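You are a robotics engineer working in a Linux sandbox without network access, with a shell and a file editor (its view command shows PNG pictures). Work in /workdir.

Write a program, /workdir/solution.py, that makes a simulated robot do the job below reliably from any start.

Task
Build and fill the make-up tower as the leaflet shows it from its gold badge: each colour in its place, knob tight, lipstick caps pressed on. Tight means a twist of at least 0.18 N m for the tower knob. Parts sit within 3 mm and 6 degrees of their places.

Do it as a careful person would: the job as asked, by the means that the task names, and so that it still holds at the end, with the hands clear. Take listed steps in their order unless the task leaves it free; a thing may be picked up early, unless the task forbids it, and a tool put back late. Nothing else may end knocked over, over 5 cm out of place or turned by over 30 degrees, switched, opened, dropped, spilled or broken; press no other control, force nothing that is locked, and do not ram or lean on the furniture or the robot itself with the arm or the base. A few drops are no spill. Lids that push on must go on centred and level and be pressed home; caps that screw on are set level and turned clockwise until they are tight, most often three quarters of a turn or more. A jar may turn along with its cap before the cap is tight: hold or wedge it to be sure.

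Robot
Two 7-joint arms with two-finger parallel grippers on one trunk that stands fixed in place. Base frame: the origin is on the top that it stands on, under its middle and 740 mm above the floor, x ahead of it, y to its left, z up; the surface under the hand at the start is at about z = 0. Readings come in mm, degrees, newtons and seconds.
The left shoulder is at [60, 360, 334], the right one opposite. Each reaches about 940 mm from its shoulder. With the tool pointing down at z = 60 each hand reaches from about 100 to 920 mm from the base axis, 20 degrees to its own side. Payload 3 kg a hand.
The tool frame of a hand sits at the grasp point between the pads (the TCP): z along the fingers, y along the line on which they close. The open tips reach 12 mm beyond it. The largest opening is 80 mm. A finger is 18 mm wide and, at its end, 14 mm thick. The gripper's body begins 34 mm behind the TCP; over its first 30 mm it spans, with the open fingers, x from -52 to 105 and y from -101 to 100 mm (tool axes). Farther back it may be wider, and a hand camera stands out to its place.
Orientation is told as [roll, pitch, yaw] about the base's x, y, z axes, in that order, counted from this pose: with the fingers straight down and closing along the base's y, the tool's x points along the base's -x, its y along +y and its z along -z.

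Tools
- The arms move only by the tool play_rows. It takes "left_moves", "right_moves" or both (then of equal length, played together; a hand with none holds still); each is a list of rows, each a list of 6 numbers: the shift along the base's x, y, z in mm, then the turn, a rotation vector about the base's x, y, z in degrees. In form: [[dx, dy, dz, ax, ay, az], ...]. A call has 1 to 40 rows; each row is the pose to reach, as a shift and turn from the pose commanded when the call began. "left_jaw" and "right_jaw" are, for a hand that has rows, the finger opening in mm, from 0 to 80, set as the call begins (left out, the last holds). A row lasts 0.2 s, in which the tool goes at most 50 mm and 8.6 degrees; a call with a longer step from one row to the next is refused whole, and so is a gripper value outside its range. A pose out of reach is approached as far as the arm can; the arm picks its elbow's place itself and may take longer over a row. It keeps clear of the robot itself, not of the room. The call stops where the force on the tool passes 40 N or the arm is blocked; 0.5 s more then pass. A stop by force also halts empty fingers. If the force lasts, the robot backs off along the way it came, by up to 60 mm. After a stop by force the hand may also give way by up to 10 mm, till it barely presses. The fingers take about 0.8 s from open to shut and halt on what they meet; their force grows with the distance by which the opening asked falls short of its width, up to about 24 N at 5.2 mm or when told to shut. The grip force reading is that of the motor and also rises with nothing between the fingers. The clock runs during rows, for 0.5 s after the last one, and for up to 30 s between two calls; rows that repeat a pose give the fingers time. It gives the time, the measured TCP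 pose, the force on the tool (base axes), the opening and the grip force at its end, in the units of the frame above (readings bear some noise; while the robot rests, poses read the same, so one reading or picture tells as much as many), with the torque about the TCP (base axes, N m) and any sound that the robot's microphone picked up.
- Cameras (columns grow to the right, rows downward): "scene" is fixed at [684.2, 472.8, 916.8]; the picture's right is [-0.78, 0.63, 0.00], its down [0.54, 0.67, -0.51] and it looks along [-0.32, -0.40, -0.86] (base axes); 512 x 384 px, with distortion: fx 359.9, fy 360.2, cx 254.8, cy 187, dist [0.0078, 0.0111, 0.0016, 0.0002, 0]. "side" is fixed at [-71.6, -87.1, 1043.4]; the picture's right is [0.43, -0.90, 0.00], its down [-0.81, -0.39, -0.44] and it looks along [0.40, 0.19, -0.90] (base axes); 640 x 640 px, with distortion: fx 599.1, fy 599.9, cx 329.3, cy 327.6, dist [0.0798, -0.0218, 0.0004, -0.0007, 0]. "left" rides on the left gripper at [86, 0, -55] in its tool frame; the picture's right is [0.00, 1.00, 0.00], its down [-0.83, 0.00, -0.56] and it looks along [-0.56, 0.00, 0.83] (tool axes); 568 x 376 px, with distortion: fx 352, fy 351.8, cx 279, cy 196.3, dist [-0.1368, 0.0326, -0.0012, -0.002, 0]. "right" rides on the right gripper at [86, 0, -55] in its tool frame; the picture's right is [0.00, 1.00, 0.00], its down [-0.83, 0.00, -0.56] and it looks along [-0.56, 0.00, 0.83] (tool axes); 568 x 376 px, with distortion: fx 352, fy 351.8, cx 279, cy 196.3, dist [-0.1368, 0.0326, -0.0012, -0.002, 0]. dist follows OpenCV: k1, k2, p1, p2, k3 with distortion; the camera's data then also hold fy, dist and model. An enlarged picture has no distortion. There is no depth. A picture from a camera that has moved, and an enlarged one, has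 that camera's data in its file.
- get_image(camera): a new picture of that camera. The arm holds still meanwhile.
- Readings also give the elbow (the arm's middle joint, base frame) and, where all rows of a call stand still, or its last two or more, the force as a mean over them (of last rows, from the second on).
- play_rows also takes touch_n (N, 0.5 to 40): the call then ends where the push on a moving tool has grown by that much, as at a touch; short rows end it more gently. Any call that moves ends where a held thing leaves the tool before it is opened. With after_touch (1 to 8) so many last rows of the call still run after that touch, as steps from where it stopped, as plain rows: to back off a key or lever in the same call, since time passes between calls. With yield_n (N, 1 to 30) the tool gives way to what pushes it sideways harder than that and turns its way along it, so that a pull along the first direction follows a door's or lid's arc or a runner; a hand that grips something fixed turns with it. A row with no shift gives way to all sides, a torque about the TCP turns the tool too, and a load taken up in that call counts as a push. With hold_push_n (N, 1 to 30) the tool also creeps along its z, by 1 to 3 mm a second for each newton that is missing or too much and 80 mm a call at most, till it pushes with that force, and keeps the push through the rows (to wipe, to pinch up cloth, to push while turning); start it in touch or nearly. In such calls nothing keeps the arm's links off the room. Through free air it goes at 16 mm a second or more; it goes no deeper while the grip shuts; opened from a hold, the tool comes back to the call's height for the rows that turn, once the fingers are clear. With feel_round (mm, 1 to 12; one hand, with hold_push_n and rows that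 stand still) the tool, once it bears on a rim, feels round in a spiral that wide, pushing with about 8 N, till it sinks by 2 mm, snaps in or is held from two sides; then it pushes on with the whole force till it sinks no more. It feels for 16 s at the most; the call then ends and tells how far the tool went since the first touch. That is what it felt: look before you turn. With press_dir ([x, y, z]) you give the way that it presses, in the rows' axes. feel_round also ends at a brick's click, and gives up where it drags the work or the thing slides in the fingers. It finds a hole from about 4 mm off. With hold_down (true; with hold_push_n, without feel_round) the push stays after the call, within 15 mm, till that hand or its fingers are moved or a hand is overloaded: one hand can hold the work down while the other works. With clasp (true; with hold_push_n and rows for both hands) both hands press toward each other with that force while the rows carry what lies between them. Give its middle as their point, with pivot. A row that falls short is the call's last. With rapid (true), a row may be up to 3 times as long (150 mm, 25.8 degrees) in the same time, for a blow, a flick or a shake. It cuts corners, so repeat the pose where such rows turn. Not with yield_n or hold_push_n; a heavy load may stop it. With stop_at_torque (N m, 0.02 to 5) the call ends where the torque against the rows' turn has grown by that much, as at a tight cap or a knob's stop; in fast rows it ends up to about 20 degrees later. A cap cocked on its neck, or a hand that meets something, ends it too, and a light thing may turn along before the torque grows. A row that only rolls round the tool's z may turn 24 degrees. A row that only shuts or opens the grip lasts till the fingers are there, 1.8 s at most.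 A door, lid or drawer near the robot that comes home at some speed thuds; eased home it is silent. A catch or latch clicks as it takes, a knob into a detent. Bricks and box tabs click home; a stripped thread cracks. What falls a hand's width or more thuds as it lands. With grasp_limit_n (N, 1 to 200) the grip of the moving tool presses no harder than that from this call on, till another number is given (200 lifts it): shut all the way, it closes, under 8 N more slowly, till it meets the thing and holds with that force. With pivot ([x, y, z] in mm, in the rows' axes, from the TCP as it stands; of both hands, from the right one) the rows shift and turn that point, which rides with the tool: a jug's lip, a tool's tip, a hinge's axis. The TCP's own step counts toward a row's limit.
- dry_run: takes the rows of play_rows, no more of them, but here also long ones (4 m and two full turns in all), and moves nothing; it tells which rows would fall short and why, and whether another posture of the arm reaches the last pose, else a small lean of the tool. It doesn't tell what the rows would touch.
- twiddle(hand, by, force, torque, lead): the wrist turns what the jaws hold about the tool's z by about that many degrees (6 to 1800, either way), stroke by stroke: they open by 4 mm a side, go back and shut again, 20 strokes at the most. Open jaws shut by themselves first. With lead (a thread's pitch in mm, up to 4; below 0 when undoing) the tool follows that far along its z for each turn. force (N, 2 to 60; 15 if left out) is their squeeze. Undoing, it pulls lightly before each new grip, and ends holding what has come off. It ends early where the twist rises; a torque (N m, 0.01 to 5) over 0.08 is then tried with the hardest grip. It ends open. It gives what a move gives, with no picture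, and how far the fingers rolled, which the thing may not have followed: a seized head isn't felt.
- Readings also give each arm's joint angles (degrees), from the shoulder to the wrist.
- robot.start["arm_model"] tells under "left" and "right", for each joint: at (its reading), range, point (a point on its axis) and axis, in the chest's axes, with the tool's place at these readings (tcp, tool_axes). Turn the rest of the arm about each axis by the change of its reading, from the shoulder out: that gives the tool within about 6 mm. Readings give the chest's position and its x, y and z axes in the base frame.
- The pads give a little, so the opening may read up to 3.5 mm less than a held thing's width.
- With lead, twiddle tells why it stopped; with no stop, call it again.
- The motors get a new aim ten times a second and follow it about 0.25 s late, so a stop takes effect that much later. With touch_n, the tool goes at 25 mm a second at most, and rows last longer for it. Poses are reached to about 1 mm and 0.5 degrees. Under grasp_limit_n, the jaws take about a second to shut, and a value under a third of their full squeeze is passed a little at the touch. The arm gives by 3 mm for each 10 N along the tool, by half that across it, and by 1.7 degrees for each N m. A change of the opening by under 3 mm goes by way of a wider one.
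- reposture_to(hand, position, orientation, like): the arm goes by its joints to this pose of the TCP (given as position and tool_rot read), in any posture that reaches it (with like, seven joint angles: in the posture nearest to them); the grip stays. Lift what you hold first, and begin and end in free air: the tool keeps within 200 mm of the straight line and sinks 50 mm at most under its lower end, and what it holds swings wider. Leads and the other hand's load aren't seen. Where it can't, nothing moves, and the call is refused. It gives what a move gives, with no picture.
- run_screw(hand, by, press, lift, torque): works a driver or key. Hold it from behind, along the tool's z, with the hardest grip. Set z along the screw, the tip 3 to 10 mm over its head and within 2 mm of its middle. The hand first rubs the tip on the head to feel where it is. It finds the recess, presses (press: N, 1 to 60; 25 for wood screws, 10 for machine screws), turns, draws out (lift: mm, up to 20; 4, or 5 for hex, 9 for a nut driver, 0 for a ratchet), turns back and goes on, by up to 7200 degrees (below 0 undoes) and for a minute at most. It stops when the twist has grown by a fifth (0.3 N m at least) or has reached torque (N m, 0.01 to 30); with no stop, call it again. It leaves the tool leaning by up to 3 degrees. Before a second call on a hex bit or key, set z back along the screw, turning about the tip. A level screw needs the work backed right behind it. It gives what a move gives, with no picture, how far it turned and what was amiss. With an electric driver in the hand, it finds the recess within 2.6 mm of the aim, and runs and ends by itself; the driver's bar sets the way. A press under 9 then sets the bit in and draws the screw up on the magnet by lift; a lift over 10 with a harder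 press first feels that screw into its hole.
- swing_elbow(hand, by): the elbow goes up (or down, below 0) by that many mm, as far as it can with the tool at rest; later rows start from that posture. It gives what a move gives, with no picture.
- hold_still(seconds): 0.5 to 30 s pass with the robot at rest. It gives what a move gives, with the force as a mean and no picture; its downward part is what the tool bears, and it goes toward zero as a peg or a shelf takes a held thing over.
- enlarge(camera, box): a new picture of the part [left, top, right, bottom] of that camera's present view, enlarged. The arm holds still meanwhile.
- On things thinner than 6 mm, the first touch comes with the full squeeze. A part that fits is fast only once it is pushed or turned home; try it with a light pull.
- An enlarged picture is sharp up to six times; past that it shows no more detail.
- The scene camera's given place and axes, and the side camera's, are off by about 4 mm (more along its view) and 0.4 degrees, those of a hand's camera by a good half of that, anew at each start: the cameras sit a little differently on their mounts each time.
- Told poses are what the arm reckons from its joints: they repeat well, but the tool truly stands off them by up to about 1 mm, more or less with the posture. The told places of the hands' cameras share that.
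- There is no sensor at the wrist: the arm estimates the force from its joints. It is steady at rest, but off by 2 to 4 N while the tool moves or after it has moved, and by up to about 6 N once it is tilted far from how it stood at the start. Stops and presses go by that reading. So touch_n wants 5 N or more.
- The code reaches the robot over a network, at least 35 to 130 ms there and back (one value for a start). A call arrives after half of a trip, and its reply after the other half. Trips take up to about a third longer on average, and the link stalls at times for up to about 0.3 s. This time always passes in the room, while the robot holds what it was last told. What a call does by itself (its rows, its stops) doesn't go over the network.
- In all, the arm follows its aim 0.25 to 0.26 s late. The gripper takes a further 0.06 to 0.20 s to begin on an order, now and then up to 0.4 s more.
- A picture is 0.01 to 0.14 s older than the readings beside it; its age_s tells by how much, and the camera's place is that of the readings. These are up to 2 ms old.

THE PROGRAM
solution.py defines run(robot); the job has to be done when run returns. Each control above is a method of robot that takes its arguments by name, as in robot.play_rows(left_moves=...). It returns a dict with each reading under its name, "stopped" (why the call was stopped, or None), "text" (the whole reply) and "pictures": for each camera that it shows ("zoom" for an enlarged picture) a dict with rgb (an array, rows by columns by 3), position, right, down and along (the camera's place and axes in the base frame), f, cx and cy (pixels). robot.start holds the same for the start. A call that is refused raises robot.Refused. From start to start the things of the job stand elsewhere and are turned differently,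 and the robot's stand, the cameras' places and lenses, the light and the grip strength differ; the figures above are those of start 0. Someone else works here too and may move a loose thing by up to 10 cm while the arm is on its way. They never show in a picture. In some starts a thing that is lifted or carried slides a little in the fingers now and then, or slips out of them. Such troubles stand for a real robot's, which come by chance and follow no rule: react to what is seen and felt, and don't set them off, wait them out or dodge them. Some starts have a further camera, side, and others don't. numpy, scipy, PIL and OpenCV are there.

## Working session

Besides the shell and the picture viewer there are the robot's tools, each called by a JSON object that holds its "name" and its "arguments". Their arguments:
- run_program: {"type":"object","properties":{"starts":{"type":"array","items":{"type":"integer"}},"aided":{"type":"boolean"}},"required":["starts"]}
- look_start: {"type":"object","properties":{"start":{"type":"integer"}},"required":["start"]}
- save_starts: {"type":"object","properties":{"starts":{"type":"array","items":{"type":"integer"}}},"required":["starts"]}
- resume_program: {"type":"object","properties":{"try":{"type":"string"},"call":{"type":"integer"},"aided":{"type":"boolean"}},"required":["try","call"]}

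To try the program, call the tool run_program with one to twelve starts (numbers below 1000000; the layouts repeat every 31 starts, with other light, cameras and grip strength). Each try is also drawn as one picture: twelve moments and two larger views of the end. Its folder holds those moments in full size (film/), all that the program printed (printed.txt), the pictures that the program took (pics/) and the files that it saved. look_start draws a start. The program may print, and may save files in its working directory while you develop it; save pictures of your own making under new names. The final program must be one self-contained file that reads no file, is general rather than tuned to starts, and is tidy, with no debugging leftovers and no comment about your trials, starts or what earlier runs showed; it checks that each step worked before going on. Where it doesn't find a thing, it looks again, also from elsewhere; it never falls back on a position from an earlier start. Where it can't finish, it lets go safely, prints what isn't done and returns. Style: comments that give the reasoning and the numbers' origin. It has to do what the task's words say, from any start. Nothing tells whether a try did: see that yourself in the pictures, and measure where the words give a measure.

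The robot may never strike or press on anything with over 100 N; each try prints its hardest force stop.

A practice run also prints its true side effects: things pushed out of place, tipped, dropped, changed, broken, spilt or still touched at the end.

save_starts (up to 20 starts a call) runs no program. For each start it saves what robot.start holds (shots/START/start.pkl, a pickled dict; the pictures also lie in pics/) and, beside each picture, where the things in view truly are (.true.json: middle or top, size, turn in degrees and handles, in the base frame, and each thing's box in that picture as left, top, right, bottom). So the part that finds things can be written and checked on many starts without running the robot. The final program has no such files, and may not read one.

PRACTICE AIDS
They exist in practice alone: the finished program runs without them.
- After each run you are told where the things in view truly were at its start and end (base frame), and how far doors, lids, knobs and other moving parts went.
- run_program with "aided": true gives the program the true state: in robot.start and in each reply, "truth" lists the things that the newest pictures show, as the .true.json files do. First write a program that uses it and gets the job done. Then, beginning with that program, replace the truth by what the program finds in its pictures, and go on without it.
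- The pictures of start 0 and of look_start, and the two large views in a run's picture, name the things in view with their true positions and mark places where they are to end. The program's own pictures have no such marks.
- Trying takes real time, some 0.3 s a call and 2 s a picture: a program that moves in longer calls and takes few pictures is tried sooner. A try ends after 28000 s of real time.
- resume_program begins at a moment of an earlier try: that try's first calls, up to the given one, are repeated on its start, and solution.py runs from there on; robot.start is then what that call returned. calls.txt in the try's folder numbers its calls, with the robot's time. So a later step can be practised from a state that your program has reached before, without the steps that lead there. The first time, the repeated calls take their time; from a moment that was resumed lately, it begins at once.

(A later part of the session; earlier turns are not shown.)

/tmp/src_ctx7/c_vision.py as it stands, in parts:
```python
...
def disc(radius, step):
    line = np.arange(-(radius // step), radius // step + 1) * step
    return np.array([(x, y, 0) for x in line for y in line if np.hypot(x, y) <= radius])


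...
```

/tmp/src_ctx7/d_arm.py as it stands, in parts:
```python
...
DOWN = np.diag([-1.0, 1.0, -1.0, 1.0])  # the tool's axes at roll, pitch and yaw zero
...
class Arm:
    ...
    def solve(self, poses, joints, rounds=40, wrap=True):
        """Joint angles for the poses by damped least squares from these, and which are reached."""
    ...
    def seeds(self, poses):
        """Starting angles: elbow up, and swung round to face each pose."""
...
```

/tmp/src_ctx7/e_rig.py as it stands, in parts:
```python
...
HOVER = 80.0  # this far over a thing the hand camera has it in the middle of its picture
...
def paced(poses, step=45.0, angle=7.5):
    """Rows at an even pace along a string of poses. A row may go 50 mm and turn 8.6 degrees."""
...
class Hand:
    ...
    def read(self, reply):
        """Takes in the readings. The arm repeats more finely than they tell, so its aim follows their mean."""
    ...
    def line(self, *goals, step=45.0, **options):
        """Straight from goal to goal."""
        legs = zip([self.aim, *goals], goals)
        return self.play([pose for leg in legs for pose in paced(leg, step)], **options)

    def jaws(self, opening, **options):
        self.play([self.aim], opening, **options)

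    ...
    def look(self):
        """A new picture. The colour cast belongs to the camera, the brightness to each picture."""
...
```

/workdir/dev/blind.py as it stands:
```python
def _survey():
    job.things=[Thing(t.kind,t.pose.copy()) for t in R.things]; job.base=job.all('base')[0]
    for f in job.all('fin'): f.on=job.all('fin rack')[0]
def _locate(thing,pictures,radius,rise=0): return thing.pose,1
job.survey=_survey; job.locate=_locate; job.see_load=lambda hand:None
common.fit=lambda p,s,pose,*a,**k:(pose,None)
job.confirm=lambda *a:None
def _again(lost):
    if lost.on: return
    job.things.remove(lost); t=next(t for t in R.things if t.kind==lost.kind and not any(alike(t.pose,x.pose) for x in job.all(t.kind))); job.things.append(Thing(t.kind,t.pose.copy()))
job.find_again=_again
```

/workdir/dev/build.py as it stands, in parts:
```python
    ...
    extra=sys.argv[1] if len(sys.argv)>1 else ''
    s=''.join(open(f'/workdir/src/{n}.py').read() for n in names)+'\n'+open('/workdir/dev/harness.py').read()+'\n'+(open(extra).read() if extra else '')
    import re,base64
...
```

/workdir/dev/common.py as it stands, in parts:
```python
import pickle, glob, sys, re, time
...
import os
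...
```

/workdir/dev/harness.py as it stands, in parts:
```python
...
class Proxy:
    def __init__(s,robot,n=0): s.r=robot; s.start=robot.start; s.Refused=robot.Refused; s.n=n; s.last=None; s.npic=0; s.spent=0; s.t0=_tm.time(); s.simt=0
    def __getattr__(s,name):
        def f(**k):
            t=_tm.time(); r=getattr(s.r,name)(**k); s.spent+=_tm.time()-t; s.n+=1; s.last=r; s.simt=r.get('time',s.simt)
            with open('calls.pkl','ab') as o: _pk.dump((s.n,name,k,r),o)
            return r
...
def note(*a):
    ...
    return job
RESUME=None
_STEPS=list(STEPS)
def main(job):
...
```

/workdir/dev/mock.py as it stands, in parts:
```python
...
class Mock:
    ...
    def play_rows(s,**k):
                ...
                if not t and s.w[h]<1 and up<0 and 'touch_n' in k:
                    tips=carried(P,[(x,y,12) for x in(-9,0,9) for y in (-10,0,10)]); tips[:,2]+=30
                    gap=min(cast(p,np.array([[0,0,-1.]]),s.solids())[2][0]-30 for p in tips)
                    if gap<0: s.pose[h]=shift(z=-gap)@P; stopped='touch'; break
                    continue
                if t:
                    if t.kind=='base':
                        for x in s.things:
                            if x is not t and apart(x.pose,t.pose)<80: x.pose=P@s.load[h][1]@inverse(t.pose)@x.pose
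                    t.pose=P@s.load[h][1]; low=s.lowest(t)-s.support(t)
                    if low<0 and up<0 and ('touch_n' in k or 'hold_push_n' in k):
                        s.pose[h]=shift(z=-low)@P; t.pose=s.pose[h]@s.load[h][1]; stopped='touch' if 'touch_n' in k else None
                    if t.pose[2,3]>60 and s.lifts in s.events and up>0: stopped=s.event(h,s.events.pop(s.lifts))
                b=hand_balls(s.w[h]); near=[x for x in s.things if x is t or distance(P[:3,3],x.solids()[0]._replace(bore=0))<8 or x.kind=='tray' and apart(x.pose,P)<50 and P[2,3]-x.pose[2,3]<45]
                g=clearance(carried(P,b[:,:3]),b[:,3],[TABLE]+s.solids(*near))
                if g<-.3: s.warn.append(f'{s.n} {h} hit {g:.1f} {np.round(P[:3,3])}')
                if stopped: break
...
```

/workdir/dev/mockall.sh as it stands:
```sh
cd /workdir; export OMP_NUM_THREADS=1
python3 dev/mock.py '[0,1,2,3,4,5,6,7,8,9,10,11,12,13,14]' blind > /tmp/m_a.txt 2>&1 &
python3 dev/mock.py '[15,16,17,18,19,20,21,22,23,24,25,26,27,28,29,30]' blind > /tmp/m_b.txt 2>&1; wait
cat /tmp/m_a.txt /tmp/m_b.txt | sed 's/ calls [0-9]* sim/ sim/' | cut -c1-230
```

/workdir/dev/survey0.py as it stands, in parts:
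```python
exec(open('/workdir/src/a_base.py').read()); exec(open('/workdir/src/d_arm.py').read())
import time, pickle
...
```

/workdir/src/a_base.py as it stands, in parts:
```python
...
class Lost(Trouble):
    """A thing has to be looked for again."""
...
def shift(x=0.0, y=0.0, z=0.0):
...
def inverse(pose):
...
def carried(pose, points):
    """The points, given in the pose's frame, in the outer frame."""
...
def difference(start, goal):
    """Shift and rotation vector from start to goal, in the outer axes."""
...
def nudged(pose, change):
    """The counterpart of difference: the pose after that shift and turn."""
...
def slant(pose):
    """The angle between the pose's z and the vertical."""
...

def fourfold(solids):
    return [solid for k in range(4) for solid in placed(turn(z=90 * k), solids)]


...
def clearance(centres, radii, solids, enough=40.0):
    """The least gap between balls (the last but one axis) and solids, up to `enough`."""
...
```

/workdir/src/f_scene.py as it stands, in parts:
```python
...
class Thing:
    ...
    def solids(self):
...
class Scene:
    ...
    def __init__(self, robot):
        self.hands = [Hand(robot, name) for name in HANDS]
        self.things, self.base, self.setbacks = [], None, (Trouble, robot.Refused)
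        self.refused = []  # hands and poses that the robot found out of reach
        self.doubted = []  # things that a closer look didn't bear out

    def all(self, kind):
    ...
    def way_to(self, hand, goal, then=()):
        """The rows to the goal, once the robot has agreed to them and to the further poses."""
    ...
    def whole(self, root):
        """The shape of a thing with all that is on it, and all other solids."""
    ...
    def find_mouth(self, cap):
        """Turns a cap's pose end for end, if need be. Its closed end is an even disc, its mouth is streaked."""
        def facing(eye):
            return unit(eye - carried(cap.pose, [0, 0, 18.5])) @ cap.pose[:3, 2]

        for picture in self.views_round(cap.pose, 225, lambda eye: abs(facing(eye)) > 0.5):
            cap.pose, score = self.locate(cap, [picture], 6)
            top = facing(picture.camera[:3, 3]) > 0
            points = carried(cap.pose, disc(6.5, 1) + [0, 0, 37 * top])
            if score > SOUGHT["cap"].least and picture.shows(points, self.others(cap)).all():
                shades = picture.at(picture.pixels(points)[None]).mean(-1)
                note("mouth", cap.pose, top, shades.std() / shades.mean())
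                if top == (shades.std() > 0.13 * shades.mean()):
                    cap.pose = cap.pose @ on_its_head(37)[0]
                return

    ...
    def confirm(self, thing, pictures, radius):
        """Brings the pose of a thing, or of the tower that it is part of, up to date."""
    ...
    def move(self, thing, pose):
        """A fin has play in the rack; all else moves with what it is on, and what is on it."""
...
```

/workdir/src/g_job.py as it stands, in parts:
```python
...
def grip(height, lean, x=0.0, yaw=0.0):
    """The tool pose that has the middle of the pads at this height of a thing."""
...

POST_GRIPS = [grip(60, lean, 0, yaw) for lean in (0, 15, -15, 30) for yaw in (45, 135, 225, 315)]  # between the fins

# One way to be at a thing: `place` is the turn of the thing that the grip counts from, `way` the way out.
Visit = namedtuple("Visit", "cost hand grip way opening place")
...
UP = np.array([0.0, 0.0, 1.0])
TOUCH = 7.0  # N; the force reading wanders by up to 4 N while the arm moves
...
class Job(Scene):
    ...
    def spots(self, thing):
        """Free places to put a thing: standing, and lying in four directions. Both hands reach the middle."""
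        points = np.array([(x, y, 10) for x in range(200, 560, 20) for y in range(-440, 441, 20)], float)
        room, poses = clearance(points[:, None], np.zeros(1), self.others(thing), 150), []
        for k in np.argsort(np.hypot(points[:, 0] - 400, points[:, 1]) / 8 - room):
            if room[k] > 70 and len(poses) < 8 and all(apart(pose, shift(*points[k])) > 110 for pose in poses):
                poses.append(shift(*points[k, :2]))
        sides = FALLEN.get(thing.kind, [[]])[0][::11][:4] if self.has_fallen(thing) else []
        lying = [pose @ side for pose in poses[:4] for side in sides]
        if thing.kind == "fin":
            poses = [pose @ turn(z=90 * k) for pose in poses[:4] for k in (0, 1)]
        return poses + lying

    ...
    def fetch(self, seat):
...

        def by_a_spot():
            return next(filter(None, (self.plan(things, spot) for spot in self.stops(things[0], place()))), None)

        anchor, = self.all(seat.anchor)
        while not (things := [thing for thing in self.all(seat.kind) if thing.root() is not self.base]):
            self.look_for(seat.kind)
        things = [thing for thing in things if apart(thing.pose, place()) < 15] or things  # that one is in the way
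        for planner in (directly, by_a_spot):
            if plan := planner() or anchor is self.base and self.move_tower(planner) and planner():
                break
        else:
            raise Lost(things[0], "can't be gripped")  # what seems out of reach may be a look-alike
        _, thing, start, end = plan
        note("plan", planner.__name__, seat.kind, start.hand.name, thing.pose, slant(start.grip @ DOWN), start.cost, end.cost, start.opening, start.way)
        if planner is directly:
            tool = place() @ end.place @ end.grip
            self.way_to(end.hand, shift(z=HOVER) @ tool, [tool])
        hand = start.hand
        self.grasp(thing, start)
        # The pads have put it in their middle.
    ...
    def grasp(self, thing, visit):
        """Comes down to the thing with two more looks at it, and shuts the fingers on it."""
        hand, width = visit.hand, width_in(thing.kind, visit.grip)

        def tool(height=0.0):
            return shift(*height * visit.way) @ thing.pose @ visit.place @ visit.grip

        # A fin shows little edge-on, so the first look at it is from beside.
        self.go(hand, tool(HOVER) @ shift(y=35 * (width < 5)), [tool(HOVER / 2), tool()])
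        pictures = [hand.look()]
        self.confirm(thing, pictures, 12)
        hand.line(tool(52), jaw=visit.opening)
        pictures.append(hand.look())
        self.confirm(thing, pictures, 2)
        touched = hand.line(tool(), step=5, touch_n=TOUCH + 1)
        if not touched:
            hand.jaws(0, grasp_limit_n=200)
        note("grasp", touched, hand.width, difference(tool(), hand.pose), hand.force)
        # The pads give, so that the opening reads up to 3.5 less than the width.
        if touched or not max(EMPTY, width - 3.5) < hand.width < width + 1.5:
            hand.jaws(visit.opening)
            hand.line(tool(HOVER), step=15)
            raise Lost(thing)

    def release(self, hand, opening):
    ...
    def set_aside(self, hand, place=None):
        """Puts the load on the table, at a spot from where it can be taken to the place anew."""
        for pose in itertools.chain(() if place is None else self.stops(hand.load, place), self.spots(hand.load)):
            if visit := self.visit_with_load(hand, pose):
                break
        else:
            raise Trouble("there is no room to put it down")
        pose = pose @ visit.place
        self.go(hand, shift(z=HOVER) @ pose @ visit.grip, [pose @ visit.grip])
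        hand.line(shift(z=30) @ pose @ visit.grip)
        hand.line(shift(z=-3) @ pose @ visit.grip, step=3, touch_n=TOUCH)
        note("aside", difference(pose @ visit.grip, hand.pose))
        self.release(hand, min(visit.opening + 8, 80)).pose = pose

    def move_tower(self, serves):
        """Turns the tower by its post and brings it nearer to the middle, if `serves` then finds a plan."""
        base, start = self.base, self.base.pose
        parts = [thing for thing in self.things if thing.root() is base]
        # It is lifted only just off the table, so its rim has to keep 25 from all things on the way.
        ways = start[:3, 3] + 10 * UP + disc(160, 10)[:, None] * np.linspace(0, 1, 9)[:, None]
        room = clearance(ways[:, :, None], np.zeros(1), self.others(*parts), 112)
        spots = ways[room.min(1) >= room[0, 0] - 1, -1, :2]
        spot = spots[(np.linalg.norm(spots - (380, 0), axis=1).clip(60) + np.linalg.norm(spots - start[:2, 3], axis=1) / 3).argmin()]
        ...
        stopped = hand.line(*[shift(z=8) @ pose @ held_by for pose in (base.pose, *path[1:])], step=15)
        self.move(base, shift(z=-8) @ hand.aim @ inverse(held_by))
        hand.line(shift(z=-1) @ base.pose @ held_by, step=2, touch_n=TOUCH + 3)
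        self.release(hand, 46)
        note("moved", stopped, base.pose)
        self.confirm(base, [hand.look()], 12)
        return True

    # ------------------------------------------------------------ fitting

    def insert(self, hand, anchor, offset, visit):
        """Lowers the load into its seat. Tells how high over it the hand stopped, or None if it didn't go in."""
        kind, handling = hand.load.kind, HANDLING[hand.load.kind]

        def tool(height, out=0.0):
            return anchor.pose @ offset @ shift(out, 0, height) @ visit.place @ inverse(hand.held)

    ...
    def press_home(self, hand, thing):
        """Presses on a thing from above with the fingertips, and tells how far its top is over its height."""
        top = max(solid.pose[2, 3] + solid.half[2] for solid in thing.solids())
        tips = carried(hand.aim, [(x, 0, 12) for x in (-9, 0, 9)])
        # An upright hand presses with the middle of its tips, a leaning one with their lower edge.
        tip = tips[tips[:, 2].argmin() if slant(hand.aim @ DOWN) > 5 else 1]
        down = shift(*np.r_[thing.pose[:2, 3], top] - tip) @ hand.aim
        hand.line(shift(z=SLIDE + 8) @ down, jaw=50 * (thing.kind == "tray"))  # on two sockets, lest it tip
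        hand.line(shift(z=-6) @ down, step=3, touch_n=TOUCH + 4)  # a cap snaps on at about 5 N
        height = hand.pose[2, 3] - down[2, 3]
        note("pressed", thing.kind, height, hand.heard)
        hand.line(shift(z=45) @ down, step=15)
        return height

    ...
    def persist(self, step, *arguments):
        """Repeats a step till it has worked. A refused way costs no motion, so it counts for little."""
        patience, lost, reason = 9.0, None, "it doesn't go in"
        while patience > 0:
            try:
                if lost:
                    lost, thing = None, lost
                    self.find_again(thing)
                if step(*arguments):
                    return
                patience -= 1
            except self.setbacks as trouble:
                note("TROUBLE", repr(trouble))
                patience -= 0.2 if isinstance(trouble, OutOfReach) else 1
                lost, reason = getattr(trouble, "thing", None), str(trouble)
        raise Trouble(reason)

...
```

```bash
cd /workdir; python3 - <<'E'
def sub(f,a,b):
    s=open(f).read(); assert a in s,(f,a); open(f,'w').write(s.replace(a,b,1))
g='src/g_job.py'
sub(g,'''        for planner in (directly, by_a_spot):
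            if plan := planner() or anchor is self.base and self.move_tower(planner) and planner():
''','''        for lift, planner in itertools.product((SKIM, OVER_ALL), (directly, by_a_spot)):
            if plan := planner() or anchor is self.base and self.move_tower(planner, lift) and planner():
''')
s=open(g).read(); i=s.index('    def move_tower'); j=s.index('    # ------------------------------------------------------------ fitting')
s=s[:i]+'''    def better_place(self, lift):
        """The shift that brings the tower nearest to the middle, when it is carried at this height; or None."""
        start, others = self.base.pose[:3, 3] + 10 * UP, self.whole(self.base)[1]
        shifts = disc(160, 10) if lift == SKIM else disc(700, 20)
        ways = start + shifts[:, None] * np.linspace(0, 1, 15)[:, None]
        # The rim should keep 25 from all things that it doesn't pass over, or as much as it has now.
        room = clearance(ways[:, :, None], np.zeros(1), [solid for solid in others if top(solid) > lift], 112)
        free, spots = room.min(1) >= room[0, 0] - 1, ways[:, -1]
        if lift > SKIM:
            free &= clearance(spots[:, None], np.zeros(1), others, 112) > 100
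            free &= (np.abs(spots[:, :2] - MIDDLE) < (140, 460)).all(1)
        costs = np.linalg.norm(spots[:, :2] - MIDDLE, axis=1).clip(60) + np.linalg.norm(shifts, axis=1) / 3
        return shifts[free][costs[free].argmin()] if free.any() else None

    def move_tower(self, serves, lift):
        """Takes the tower by its post to a better place and turns it, if `serves` then finds a plan."""
        base, start, options = self.base, self.base.pose, []
        if (way := self.better_place(lift)) is None:
            return False
        for angle in (0, 45, -45, 90, -90, 135, -135):
            path = [shift(z=lift) @ nudged(start, share * np.r_[way, 0, 0, angle]) for share in np.linspace(0, 1, 5)]
            path = np.array([start, *path, shift(z=-lift) @ path[-1]])
            costs = np.zeros((2, len(POST_GRIPS)))
            for pose in path:
                self.move(base, pose)
                costs += [self.costs(hand, pose @ POST_GRIPS, np.tile(UP, (len(POST_GRIPS), 1)), 44, base)
                          for hand in self.hands]
            plan = np.isfinite(costs).any() and serves()
            self.move(base, start)
            for (h, k), cost in np.ndenumerate(costs):
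                arm, tools = self.hands[h].arm, path @ POST_GRIPS[k]
                if plan and cost < np.inf and np.abs(np.diff(arm.solve(tools, arm.seeds(tools))[0][:, 6])).max() < 90:
                    cost = cost / len(path) + plan.cost + abs(angle) / 60 + slant(POST_GRIPS[k] @ DOWN) / 15
                    options.append((cost, self.hands[h], POST_GRIPS[k], tools))
        if not options:
            return False
        cost, hand, held_by, tools = min(options, key=lambda option: option[0])
        note("TOWER", hand.name, cost, lift, start, tools[-1] @ inverse(held_by), slant(held_by @ DOWN))
        self.way_to(hand, shift(z=HOVER) @ tools[0], paced(tools))
        self.grasp(base, Visit(cost, hand, held_by, UP, 46, np.eye(4)))
        stopped = hand.line(shift(z=lift) @ hand.aim, *tools[2:-1], step=15)
        self.move(base, shift(z=-lift) @ hand.aim @ inverse(held_by))
        hand.line(shift(z=-1) @ base.pose @ held_by, step=3, touch_n=TOUCH + 3)
        self.release(hand, 46)
        note("moved", stopped, base.pose)
        self.confirm(base, [hand.look()], 12)
        return True

'''+s[j:]
open(g,'w').write(s)
sub(g,'''POST_GRIPS = [grip(60, lean, 0, yaw) for lean in (0, 15, -15, 30) for yaw in (45, 135, 225, 315)]  # between the fins
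''','''# The tower is moved by its post, gripped between the fins: just off the table, or over all that stands on it.
POST_GRIPS = np.array([grip(60, lean, 0, yaw) for lean in (0, 15, -15, 30) for yaw in (45, 135, 225, 315)])
SKIM, OVER_ALL = 8.0, 72.0
MIDDLE = np.array([390.0, 0.0])  # of the space that both hands reach well
''')
sub(g,"np.hypot(points[:, 0] - 400, points[:, 1]) / 8","np.linalg.norm(points[:, :2] - MIDDLE, axis=1) / 8")
sub(g,'''        top = max(solid.pose[2, 3] + solid.half[2] for solid in thing.solids())
''','')
sub(g,"np.r_[thing.pose[:2, 3], top] - tip","np.r_[thing.pose[:2, 3], max(map(top, thing.solids()))] - tip")
sub('src/a_base.py','''def fourfold(solids):''','''def top(solid):
    return solid.pose[2, 3] + np.abs(solid.pose[2, :3]) @ solid.half


def fourfold(solids):''')
sub('src/f_scene.py','''            top = facing(picture.camera[:3, 3]) > 0
            points = carried(cap.pose, disc(6.5, 1) + [0, 0, 37 * top])''','''            closed = facing(picture.camera[:3, 3]) > 0
            points = carried(cap.pose, disc(6.5, 1) + [0, 0, 37 * closed])''')
sub('src/f_scene.py','cap.pose, top, shades','cap.pose, closed, shades')
sub('src/f_scene.py','if top == (shades','if closed == (shades')
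E
export OMP_NUM_THREADS=1; (timeout 550 python3 dev/mock.py '[13]' blind & timeout 400 python3 dev/mock.py '[7,1,3]' blind; wait) | cut -c1-250; grep -h "TOWER\|TROUBLE\|DONE\|stroke\|spot" /tmp/mock13.txt | head -40 | cut -c1-160
```

```text
7 ok calls 499 sim 639 cpu 63 ['393 dry right [162. -68.  30.] [ 69.  13.  -2. 169. -14.  -2. 125.]']
13     ~~~~~~~~~~~~^^^^^^^^^^^^^^^^^^^^^^^^ common.Trouble: the fin isn't where it was calls 196 sim 250 cpu 76 ['2 dry right [ 142. -166.   63.] [160. -17. -89. 172. -70.  49.  -3.]']
1 ok calls 441 sim 571 cpu 30 []
3 ok calls 478 sim 606 cpu 48 []
0 TOWER right 13.5 8.0 <143.0 -167.0 0.0|-83.0> <143.0 -167.0 0.0|7.0> 30.0
2 TROUBLE OutOfReach('the right hand has no way there')
2 TOWER right 25.8 8.0 <143.0 -167.0 0.0|-83.0> <143.0 -167.0 0.0|-38.0> 30.0
33 DONE 1
52 DONE 2
52 TOWER right 9.6 8.0 <143.0 -167.0 -0.0|-38.0> <143.0 -167.0 0.0|-83.0> 30.0
66 plan by_a_spot fin left <162.0 -17.0 4.0|-88.0> 15.0 1.18 1.22 80 [0.00 0.00 1.00]
101 DONE 3
101 TOWER left 6.9 72.0 <143.0 -167.0 -0.0|-83.0> <263.0 113.0 0.0|-83.0> 0.00
115 plan by_a_spot fin left <128.0 -18.0 4.0|-88.0> 30.0 1.05 1.19 80 [0.00 0.00 1.00]
124 TROUBLE Lost("the fin isn't where it was")
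124 plan by_a_spot fin left <128.0 -18.0 4.0|-88.0> 30.0 1.05 1.19 80 [0.00 0.00 1.00]
133 TROUBLE Lost("the fin isn't where it was")
133 plan by_a_spot fin left <128.0 -18.0 4.0|-88.0> 30.0 1.05 1.19 80 [0.00 0.00 1.00]
142 TROUBLE Lost("the fin isn't where it was")
142 plan by_a_spot fin left <128.0 -18.0 4.0|-88.0> 30.0 1.05 1.19 80 [0.00 0.00 1.00]
151 TROUBLE Lost("the fin isn't where it was")
151 plan by_a_spot fin left <128.0 -18.0 4.0|-88.0> 30.0 1.05 1.19 80 [0.00 0.00 1.00]
160 TROUBLE Lost("the fin isn't where it was")
160 plan by_a_spot fin left <128.0 -18.0 4.0|-88.0> 30.0 1.05 1.19 80 [0.00 0.00 1.00]
169 TROUBLE Lost("the fin isn't where it was")
169 plan by_a_spot fin left <128.0 -18.0 4.0|-88.0> 30.0 1.05 1.19 80 [0.00 0.00 1.00]
178 TROUBLE Lost("the fin isn't where it was")
178 plan by_a_spot fin left <128.0 -18.0 4.0|-88.0> 30.0 1.05 1.19 80 [0.00 0.00 1.00]
187 TROUBLE Lost("the fin isn't where it was")
187 plan by_a_spot fin left <128.0 -18.0 4.0|-88.0> 30.0 1.05 1.19 80 [0.00 0.00 1.00]
196 TROUBLE Lost("the fin isn't where it was")
```

```bash
cd /workdir; sed -i 's/if x is not t and apart(x.pose,t.pose)<80: x.pose/if x is not t and apart(x.pose,t.pose)<80 and x.pose[2,3]>t.pose[2,3]+8: x.pose/' dev/mock.py
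export OMP_NUM_THREADS=1; (timeout 550 python3 dev/mock.py '[13]' blind & timeout 400 python3 dev/mock.py '[8,9,10,11,12,14]' blind; wait) | cut -c1-250; grep -h "TOWER\|TROUBLE\|stroke\|spot" /tmp/mock13.txt | head -20 | cut -c1-160
```

```text
8 ok calls 439 sim 560 cpu 28 []
13     ~~~~~~~~~~~~^^^^^^^^^^^^^^^^^^^^^^^^ common.Trouble: the blue pot isn't where it was calls 300 sim 373 cpu 57 ['2 dry right [ 142. -166.   63.] [160. -17. -89. 172. -70.  49.  -3.]', '209 dry right [229.  70.  46.] [  67.   25.   -7.  134. -12
9 ok calls 457 sim 602 cpu 31 []
10 ok calls 437 sim 553 cpu 31 []
11 ok calls 454 sim 581 cpu 32 []
12 ok calls 484 sim 646 cpu 44 []
14 ok calls 455 sim 586 cpu 32 []
0 TOWER right 13.5 8.0 <143.0 -167.0 0.0|-83.0> <143.0 -167.0 0.0|7.0> 30.0
2 TROUBLE OutOfReach('the right hand has no way there')
2 TOWER right 25.8 8.0 <143.0 -167.0 0.0|-83.0> <143.0 -167.0 0.0|-38.0> 30.0
52 TOWER right 9.6 8.0 <143.0 -167.0 -0.0|-38.0> <143.0 -167.0 0.0|-83.0> 30.0
66 plan by_a_spot fin left <162.0 -17.0 4.0|-88.0> 15.0 1.18 1.22 80 [0.00 0.00 1.00]
101 TOWER left 6.9 72.0 <143.0 -167.0 -0.0|-83.0> <263.0 113.0 0.0|-83.0> 0.00
115 plan by_a_spot fin left <128.0 -18.0 4.0|-88.0> 30.0 1.05 1.19 80 [0.00 0.00 1.00]
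131 TROUBLE OutOfReach('the right hand has no way there')
209 TROUBLE OutOfReach('the right hand has no way there')
220 TROUBLE Lost("the blue pot isn't where it was")
230 TROUBLE Lost("the blue pot isn't where it was")
240 TROUBLE Lost("the blue pot isn't where it was")
250 TROUBLE Lost("the blue pot isn't where it was")
260 TROUBLE Lost("the blue pot isn't where it was")
270 TROUBLE Lost("the blue pot isn't where it was")
280 TROUBLE Lost("the blue pot isn't where it was")
290 TROUBLE Lost("the blue pot isn't where it was")
300 TROUBLE Lost("the blue pot isn't where it was")
```

```bash
cd /workdir; sed -n '/^20[0-9] /,/^23[0-9] /p' /tmp/mock13.txt | cut -c1-160 | head
```

```text
205 down True [0.00 0.00 -0.00 0.00 -0.00 -0.00] [0 0 0] None
208 DONE 7
208 plan directly blue right <189.0 222.0 0.0|171.0> 22.0 1.48 4.9 53.2 [0.00 0.00 1.00]
209 TROUBLE OutOfReach('the right hand has no way there')
209 plan directly blue left <189.0 222.0 0.0|171.0> 30.0 5.6 3.3 53.2 [0.50 0.05 0.87]
218 grasp None 0.00 [18.8 1.98 32.8 -0.00 -0.00 0.00] [0 0 0]
220 TROUBLE Lost("the blue pot isn't where it was")
220 plan directly blue left <189.0 222.0 0.0|171.0> 30.0 5.6 3.3 53.2 [0.50 0.05 0.87]
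228 grasp None 0.00 [18.8 1.98 32.8 0.00 -0.00 0.00] [0 0 0]
230 TROUBLE Lost("the blue pot isn't where it was")
```

```bash
cd /workdir; python3 - <<'E'
def sub(f,a,b):
    s=open(f).read(); assert a in s,(f,a); open(f,'w').write(s.replace(a,b,1))
g='src/g_job.py'
sub(g,'''            hand.jaws(visit.opening)
            hand.line(tool(HOVER), step=15)
''','''            self.refused.append((hand, tool()))  # if it is there after all, another grip may do better
            hand.jaws(visit.opening)
            hand.line(tool(HOVER), step=15)
''')
sub(g,'''            raise Lost(things[0], "can't be gripped")''','''            self.refused.clear()
            raise Lost(things[0], "can't be gripped")''')
sub('src/f_scene.py',"# hands and poses that the robot found out of reach","# hands and poses that didn't work out")
E
python3 dev/build.py dev/x7.py
```

```text
(no output)
```

{"name": "resume_program", "arguments": {"try": "026_start8", "call": 300, "aided": true}}

```text
start 8: the program ran to its end; ended at 966 s after 273 calls; force stops 0; side effects: none; picture: runs/028_start8/film.png
truly, at the start (base frame, mm): make-up tower base middle [375.0, 15.0, 45.0], turned -172.0 degrees; divider fin middle [256.0, 170.0, 32.0], turned -73.0 degrees; blue night cream pot middle [264.0, 478.0, 17.0], turned -44.0 degrees; red lipstick middle [527.0, -22.0, 32.0], turned 45.0 degrees; divider fin middle [288.0, 179.0, 32.0], turned -73.0 degrees; green clay mask pot middle [159.0, 78.0, 17.0], turned -27.0 degrees; pink lipstick middle [536.0, -85.0, 32.0], turned -14.0 degrees; divider fin middle [321.0, 189.0, 32.0], turned -73.0 degrees; yellow lip butter pot middle [96.0, 154.0, 17.0], turned -168.0 degrees; purple lipstick middle [431.0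, -262.0, 32.0], turned 148.0 degrees; divider fin middle [353.0, 199.0, 32.0], turned -73.0 degrees; black eye gel pot middle [213.0, 407.0, 17.0], turned -155.0 degrees; orange lipstick middle [549.0, -207.0, 32.0], turned -154.0 degrees; lipstick tray middle [483.0, 221.0, 11.0], turned -152.0 degrees; gold lipstick cap middle [507.0, 71.0, 19.0], turned 166.0 degrees; gold lipstick cap middle [135.0, -69.0, 19.0], turned 166.0 degrees
truly, at the end (base frame, mm): make-up tower base middle [375.0, 15.0, 45.0], turned -172.0 degrees; divider fin middle [328.0, 8.0, 42.0], turned -172.0 degrees; blue night cream pot middle [407.0, 57.0, 31.0], turned -23.0 degrees; red lipstick middle [347.0, -256.0, 32.0], turned 75.0 degrees; divider fin middle [368.0, 63.0, 42.0], turned -81.0 degrees; green clay mask pot middle [344.0, -28.0, 31.0], turned -109.0 degrees; pink lipstick middle [413.0, -181.0, 32.0], turned -15.0 degrees; divider fin middle [423.0, 22.0, 42.0], turned 8.0 degrees; yellow lip butter pot middle [418.0, -17.0, 31.0], turned 133.0 degrees; purple lipstick middle [204.0, -203.0, 10.0], turned 179.0 degrees; divider fin middle [382.0, -31.0, 42.0], turned 98.0 degrees; black eye gel pot middle [333.0, 47.0, 31.0], turned -67.0 degrees; orange lipstick middle [549.0, -207.0, 32.0], turned -154.0 degrees; lipstick tray middle [359.0, 381.0, 21.0], turned -96.0 degrees; gold lipstick cap middle [465.0, -393.0, 10.0], turned -153.0 degrees; gold lipstick cap middle [306.0, 402.0, 10.0], turned 136.0 degrees
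```

```bash
cd /workdir; grep -v " locate\| tower \| sits" runs/028_start8/notes.txt | cut -c1-210 | sed -n '/KNOWN/,$p' | head -80
```

```text
321 KNOWN [[leaflet <596.0 8.0 0.0|0.0>] [base <375.3 14.8 0.0|98.2>] [fin rack <305.0 184.9 0.0|107.4>] [fin <288.7 179.8 4.0|107.4>] [fin <256.3 169.6 4.0|107.4>] [wooden rack <260.5 -241.6 0.0|90.0>] [green 
321 plan directly fin right <288.7 179.8 4.0|107.4> 0.00 3.5 1.02 11 [0.00 0.00 1.00]
329 grasp None 2.60 [-0.01 -0.09 -0.10 0.03 -0.10 -0.04] [-1.40 -1.20 2.30]
336 down True [0.11 -0.61 -0.07 -0.20 0.00 -0.17] [0.20 -2.10 1.40] None
336 before release <369.0 62.4 13.9|97.7 s0.2> [[[369.0 63.0 42.0] -82.0 0]]
338 after release [[[369.0 62.0 42.0] -82.0 0]]
339 DONE fin
339 plan directly fin right <256.3 169.6 4.0|107.4> 0.00 1.04 1.10 17 [0.00 0.00 1.00]
347 grasp None 2.60 [0.86 0.55 0.30 -0.12 0.07 -0.04] [-1.60 -0.20 0.70]
354 down True [0.63 -0.06 0.39 0.00 -0.23 0.07] [-0.80 -1.10 2.50] None
354 before release <328.9 8.2 14.4|7.9 s0.2> [[[328.0 8.0 42.0] -172.0 0] [[369.0 62.0 42.0] -82.0 0]]
356 after release [[[328.0 8.0 42.0] -172.0 0] [[369.0 62.0 42.0] -82.0 0]]
357 DONE fin
357 plan by_a_spot fin left <435.2 479.8 1.5|90.0 s90.0> 45.0 7.4 1.54 80 [0.71 -0.00 0.71]
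365 grasp None 66.6 [0.13 -0.17 0.15 0.28 0.00 -0.02] [0.90 -1.40 0.40]
366 ASIDE
370 aside [0.50 -0.40 1.00 0.01 0.01 0.18]
370 before release <480.5 199.6 1.0|0.2> [[[481.0 200.0 28.0] 0.00 0]]
372 after release [[[481.0 227.0 2.00] 0.00 90]]
372 plan directly fin left <480.0 200.0 0.0|0.0> 0.00 0.83 0.99 17 [0.00 0.00 1.00]
376 TROUBLE Lost("the fin isn't where it was")
385 fin [[0.97 <481.3 254.5 1.5|-0.2 s90.0>] [0.19 <448.8 235.1 0.0|89.8>] [0.07 <690.5 653.7 0.0|0.2>]]
385 plan by_a_spot fin left <481.3 254.5 1.5|-0.2 s90.0> 45.0 7.8 1.44 80 [0.00 0.71 0.71]
392 grasp None 66.6 [0.36 0.30 0.35 -0.10 0.07 -0.05] [0.90 -0.10 3.0]
393 ASIDE
398 aside [0.80 -0.36 0.69 0.17 0.16 0.14]
398 before release <480.7 199.8 0.6|0.1 s0.2> [[[481.0 200.0 28.0] -180.0 0]]
400 after release [[[481.0 200.0 28.0] 180.0 0]]
400 plan directly fin left <480.0 200.0 0.0|0.0> 0.00 0.83 0.99 17 [0.00 0.00 1.00]
408 grasp None 2.60 [-0.02 0.18 0.30 -0.10 -0.30 0.17] [-0.90 -0.40 2.40]
415 down True [0.13 0.34 0.52 0.18 -0.00 -0.39] [1.10 -1.20 1.40] None
415 before release <382.1 -32.1 14.5|-81.9 s0.2> [[[328.0 8.0 42.0] -172.0 0] [[382.0 -31.0 42.0] 98.0 0]]
417 after release [[[328.0 8.0 42.0] -172.0 0] [[382.0 -31.0 42.0] 98.0 0]]
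418 DONE fin
418 plan by_a_spot fin right <510.4 -502.0 1.5|-89.8 s90.0> 45.0 7.4 2.95 80 [0.71 0.00 0.71]
426 grasp None 66.6 [-0.09 0.60 0.05 -0.07 0.00 0.23] [-1.70 2.10 0.80]
427 ASIDE
432 aside [0.10 0.16 0.71 0.30 -0.14 0.31]
432 before release <480.1 200.4 0.8|-179.7 s0.3> [[[480.0 200.0 28.0] -180.0 0]]
434 after release [[[480.0 173.0 2.00] -180.0 90]]
434 plan directly fin right <480.0 200.0 0.0|180.0> 0.00 0.83 0.85 17 [0.00 0.00 1.00]
438 TROUBLE Lost("the fin isn't where it was")
440 UNTWIST right [122.2 47.3 -156.5 121.3 17.4 102.9 -37.1] [-14.1 -40.7 -0.40 121.9 -0.30 98.9 -14.5] None
449 fin [[0.97 <480.5 200.8 1.5|0.4 s90.0>] [0.06 <480.7 199.0 0.0|-0.7>] [0.06 <706.5 653.6 0.0|-1.0>]]
449 plan by_a_spot fin left <480.5 200.8 1.5|0.4 s90.0> 45.0 7.9 1.54 80 [-0.01 0.71 0.71]
456 grasp None 66.6 [-0.47 -0.29 -0.45 0.10 0.07 0.01] [0.80 -0.50 1.80]
457 ASIDE
462 aside [-0.10 -0.21 0.57 -0.06 -0.22 -0.22]
462 before release <480.0 199.7 0.6|-0.2 s0.2> [[[480.0 200.0 28.0] 0.00 180]]
464 after release [[[480.0 200.0 28.0] 0.00 180]]
464 plan directly fin right <480.0 200.0 0.0|0.0> 0.00 0.83 0.85 17 [0.00 0.00 1.00]
473 grasp None 2.60 [0.23 0.19 -0.70 -0.10 0.10 0.20] [-0.70 0.80 1.20]
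480 down True [-0.20 0.12 -0.40 0.03 -0.03 -0.14] [-2.10 0.20 1.50] None
480 before release <423.2 21.7 13.6|7.8> [[[369.0 62.0 42.0] -82.0 0] [[423.0 22.0 42.0] 8.0 180] [[382.0 -31.0 42.0] 98.0 0]]
482 after release [[[369.0 62.0 42.0] -82.0 0] [[423.0 22.0 42.0] 8.0 180] [[382.0 -31.0 42.0] 98.0 0]]
483 DONE fin
483 plan by_a_spot black right <389.6 -331.4 19.2|155.7 s90.0> 90.0 1.26 0.83 47 [0.00 0.00 1.00]
490 grasp None 32.6 [0.50 0.06 0.34 -0.08 -0.18 0.13] [-2.10 -0.50 3.0]
491 ASIDE
495 aside [-0.18 -0.30 -0.65 -0.12 0.05 -0.04]
495 before release <479.8 216.2 18.5|-0.0 s89.9> [[[478.0 200.0 20.0] 179.0 90]]
497 after release [[[477.0 200.0 19.0] -178.0 89]]
497 plan directly black right <480.0 216.5 19.2|0.0 s90.0> 62.0 1.79 2.44 53.2 [0.00 0.00 1.00]
505 grasp None 37.8 [0.19 0.08 0.11 0.10 -0.09 -0.06] [0.70 1.70 1.50]
512 down True [0.12 -0.03 -0.80 -0.10 -0.34 -0.13] [-1.30 -1.30 2.00] None
512 before release <333.5 47.1 13.2|143.1 s0.4> [[[333.0 47.0 31.0] -67.0 2]]
514 after release [[[333.0 47.0 31.0] -67.0 0]]
515 DONE black
515 plan directly yellow right <353.7 -286.1 0.0|-0.1> 30.0 2.14 2.91 53.2 [0.00 0.00 1.00]
524 grasp None 37.8 [-0.33 -0.36 -0.33 0.07 0.07 -0.28] [-1.50 -0.40 1.10]
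531 down True [-0.08 0.49 -0.13 -0.14 -0.18 0.08] [-0.60 -1.20 1.30] None
531 before release <417.9 -16.9 13.9|-36.8 s0.2> [[[418.0 -17.0 31.0] 133.0 0]]
533 after release [[[418.0 -17.0 31.0] 133.0 0]]
534 DONE yellow
534 plan directly green left <159.6 78.1 0.0|1.1> 30.0 1.10 3.0 53.2 [0.00 0.00 1.00]
543 grasp None 38.1 [0.41 0.06 -0.43 0.01 0.13 0.03] [-2.10 -1.80 -0.10]
550 down True [0.02 -0.05 -0.20 -0.20 -0.19 0.12] [0.20 -0.50 2.40] None
550 before release <343.3 -27.8 13.8|-126.5 s0.3> [[[344.0 -27.0 31.0] -109.0 0]]
552 after release [[[344.0 -28.0 31.0] -109.0 0]]
553 DONE green
```

```bash
cd /workdir; grep -h END runs/025_start*/notes.txt runs/028_start8/notes.txt; cut -d' ' -f1-4 runs/025_start0/calls.txt | head -5; awk '{print $2}' runs/025_start0/calls.txt | sort | uniq -c | sort -rn | head -5; grep -c get_image runs/025_start0/calls.txt; nproc; ps aux --sort=-%cpu | head -4 | cut -c1-150
```

```text
511 END real 1338 in calls 1256 sim 826.7 cpu 71
705 END real 2214 in calls 1984 sim 1230.2 cpu 218
793 END real 2897 in calls 2672 sim 1646.7 cpu 215
479 END real 1293 in calls 1220 sim 782.9 cpu 56
573 END real 713 in calls 627 sim 966.4 cpu 88
1 3.6 s play_rows
2 5.6 s play_rows
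3 5.6 s get_image
4 8.2 s play_rows
5 8.3 s get_image
      2 93.0
      2 667.8
      2 638.9
      2 609.9
      2 5.6
115
2
USER       PID %CPU %MEM    VSZ   RSS TTY      STAT START   TIME COMMAND
root         1  0.2  0.3  65892 13940 ?        S<Ll Dec23   1:36 /process_api --firecracker-init --addr 0.0.0.0:2024 --max-ws-buffer-size 32768 --bloc
root      5681  0.2  0.0      0     0 ?        I    Dec23   0:34 [kdamond.0]
```

```bash
cd /workdir; python3 - <<'E'
def sub(f,a,b):
    s=open(f).read(); assert a in s,(f,a); open(f,'w').write(s.replace(a,b,1))
g='src/g_job.py'
sub(g,'patience, lost, reason = 9.0,','patience, lost, reason = 12.0,')
sub(g,'''        note("aside", difference(pose @ visit.grip, hand.pose))
''','''        note("aside", difference(pose @ visit.grip, hand.pose))
        hand.jaws(0, grasp_limit_n=2)  # in a light grip it settles on the table before it is on its own
''')
sub('dev/harness.py','''        def f(**k):
''','''        def f(**k):
            if s.simt-s.sim0>LIMIT: raise RuntimeError('time limit')
''')
sub('dev/harness.py','s.simt=0',"s.simt=s.sim0=robot.start.get('time',0)")
sub('dev/harness.py','RESUME=None','RESUME=None\nLIMIT=1400')
E
python3 dev/build.py; (bash dev/mockall.sh > /tmp/mockall.txt 2>&1 &)
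```

```text
(no output)
```

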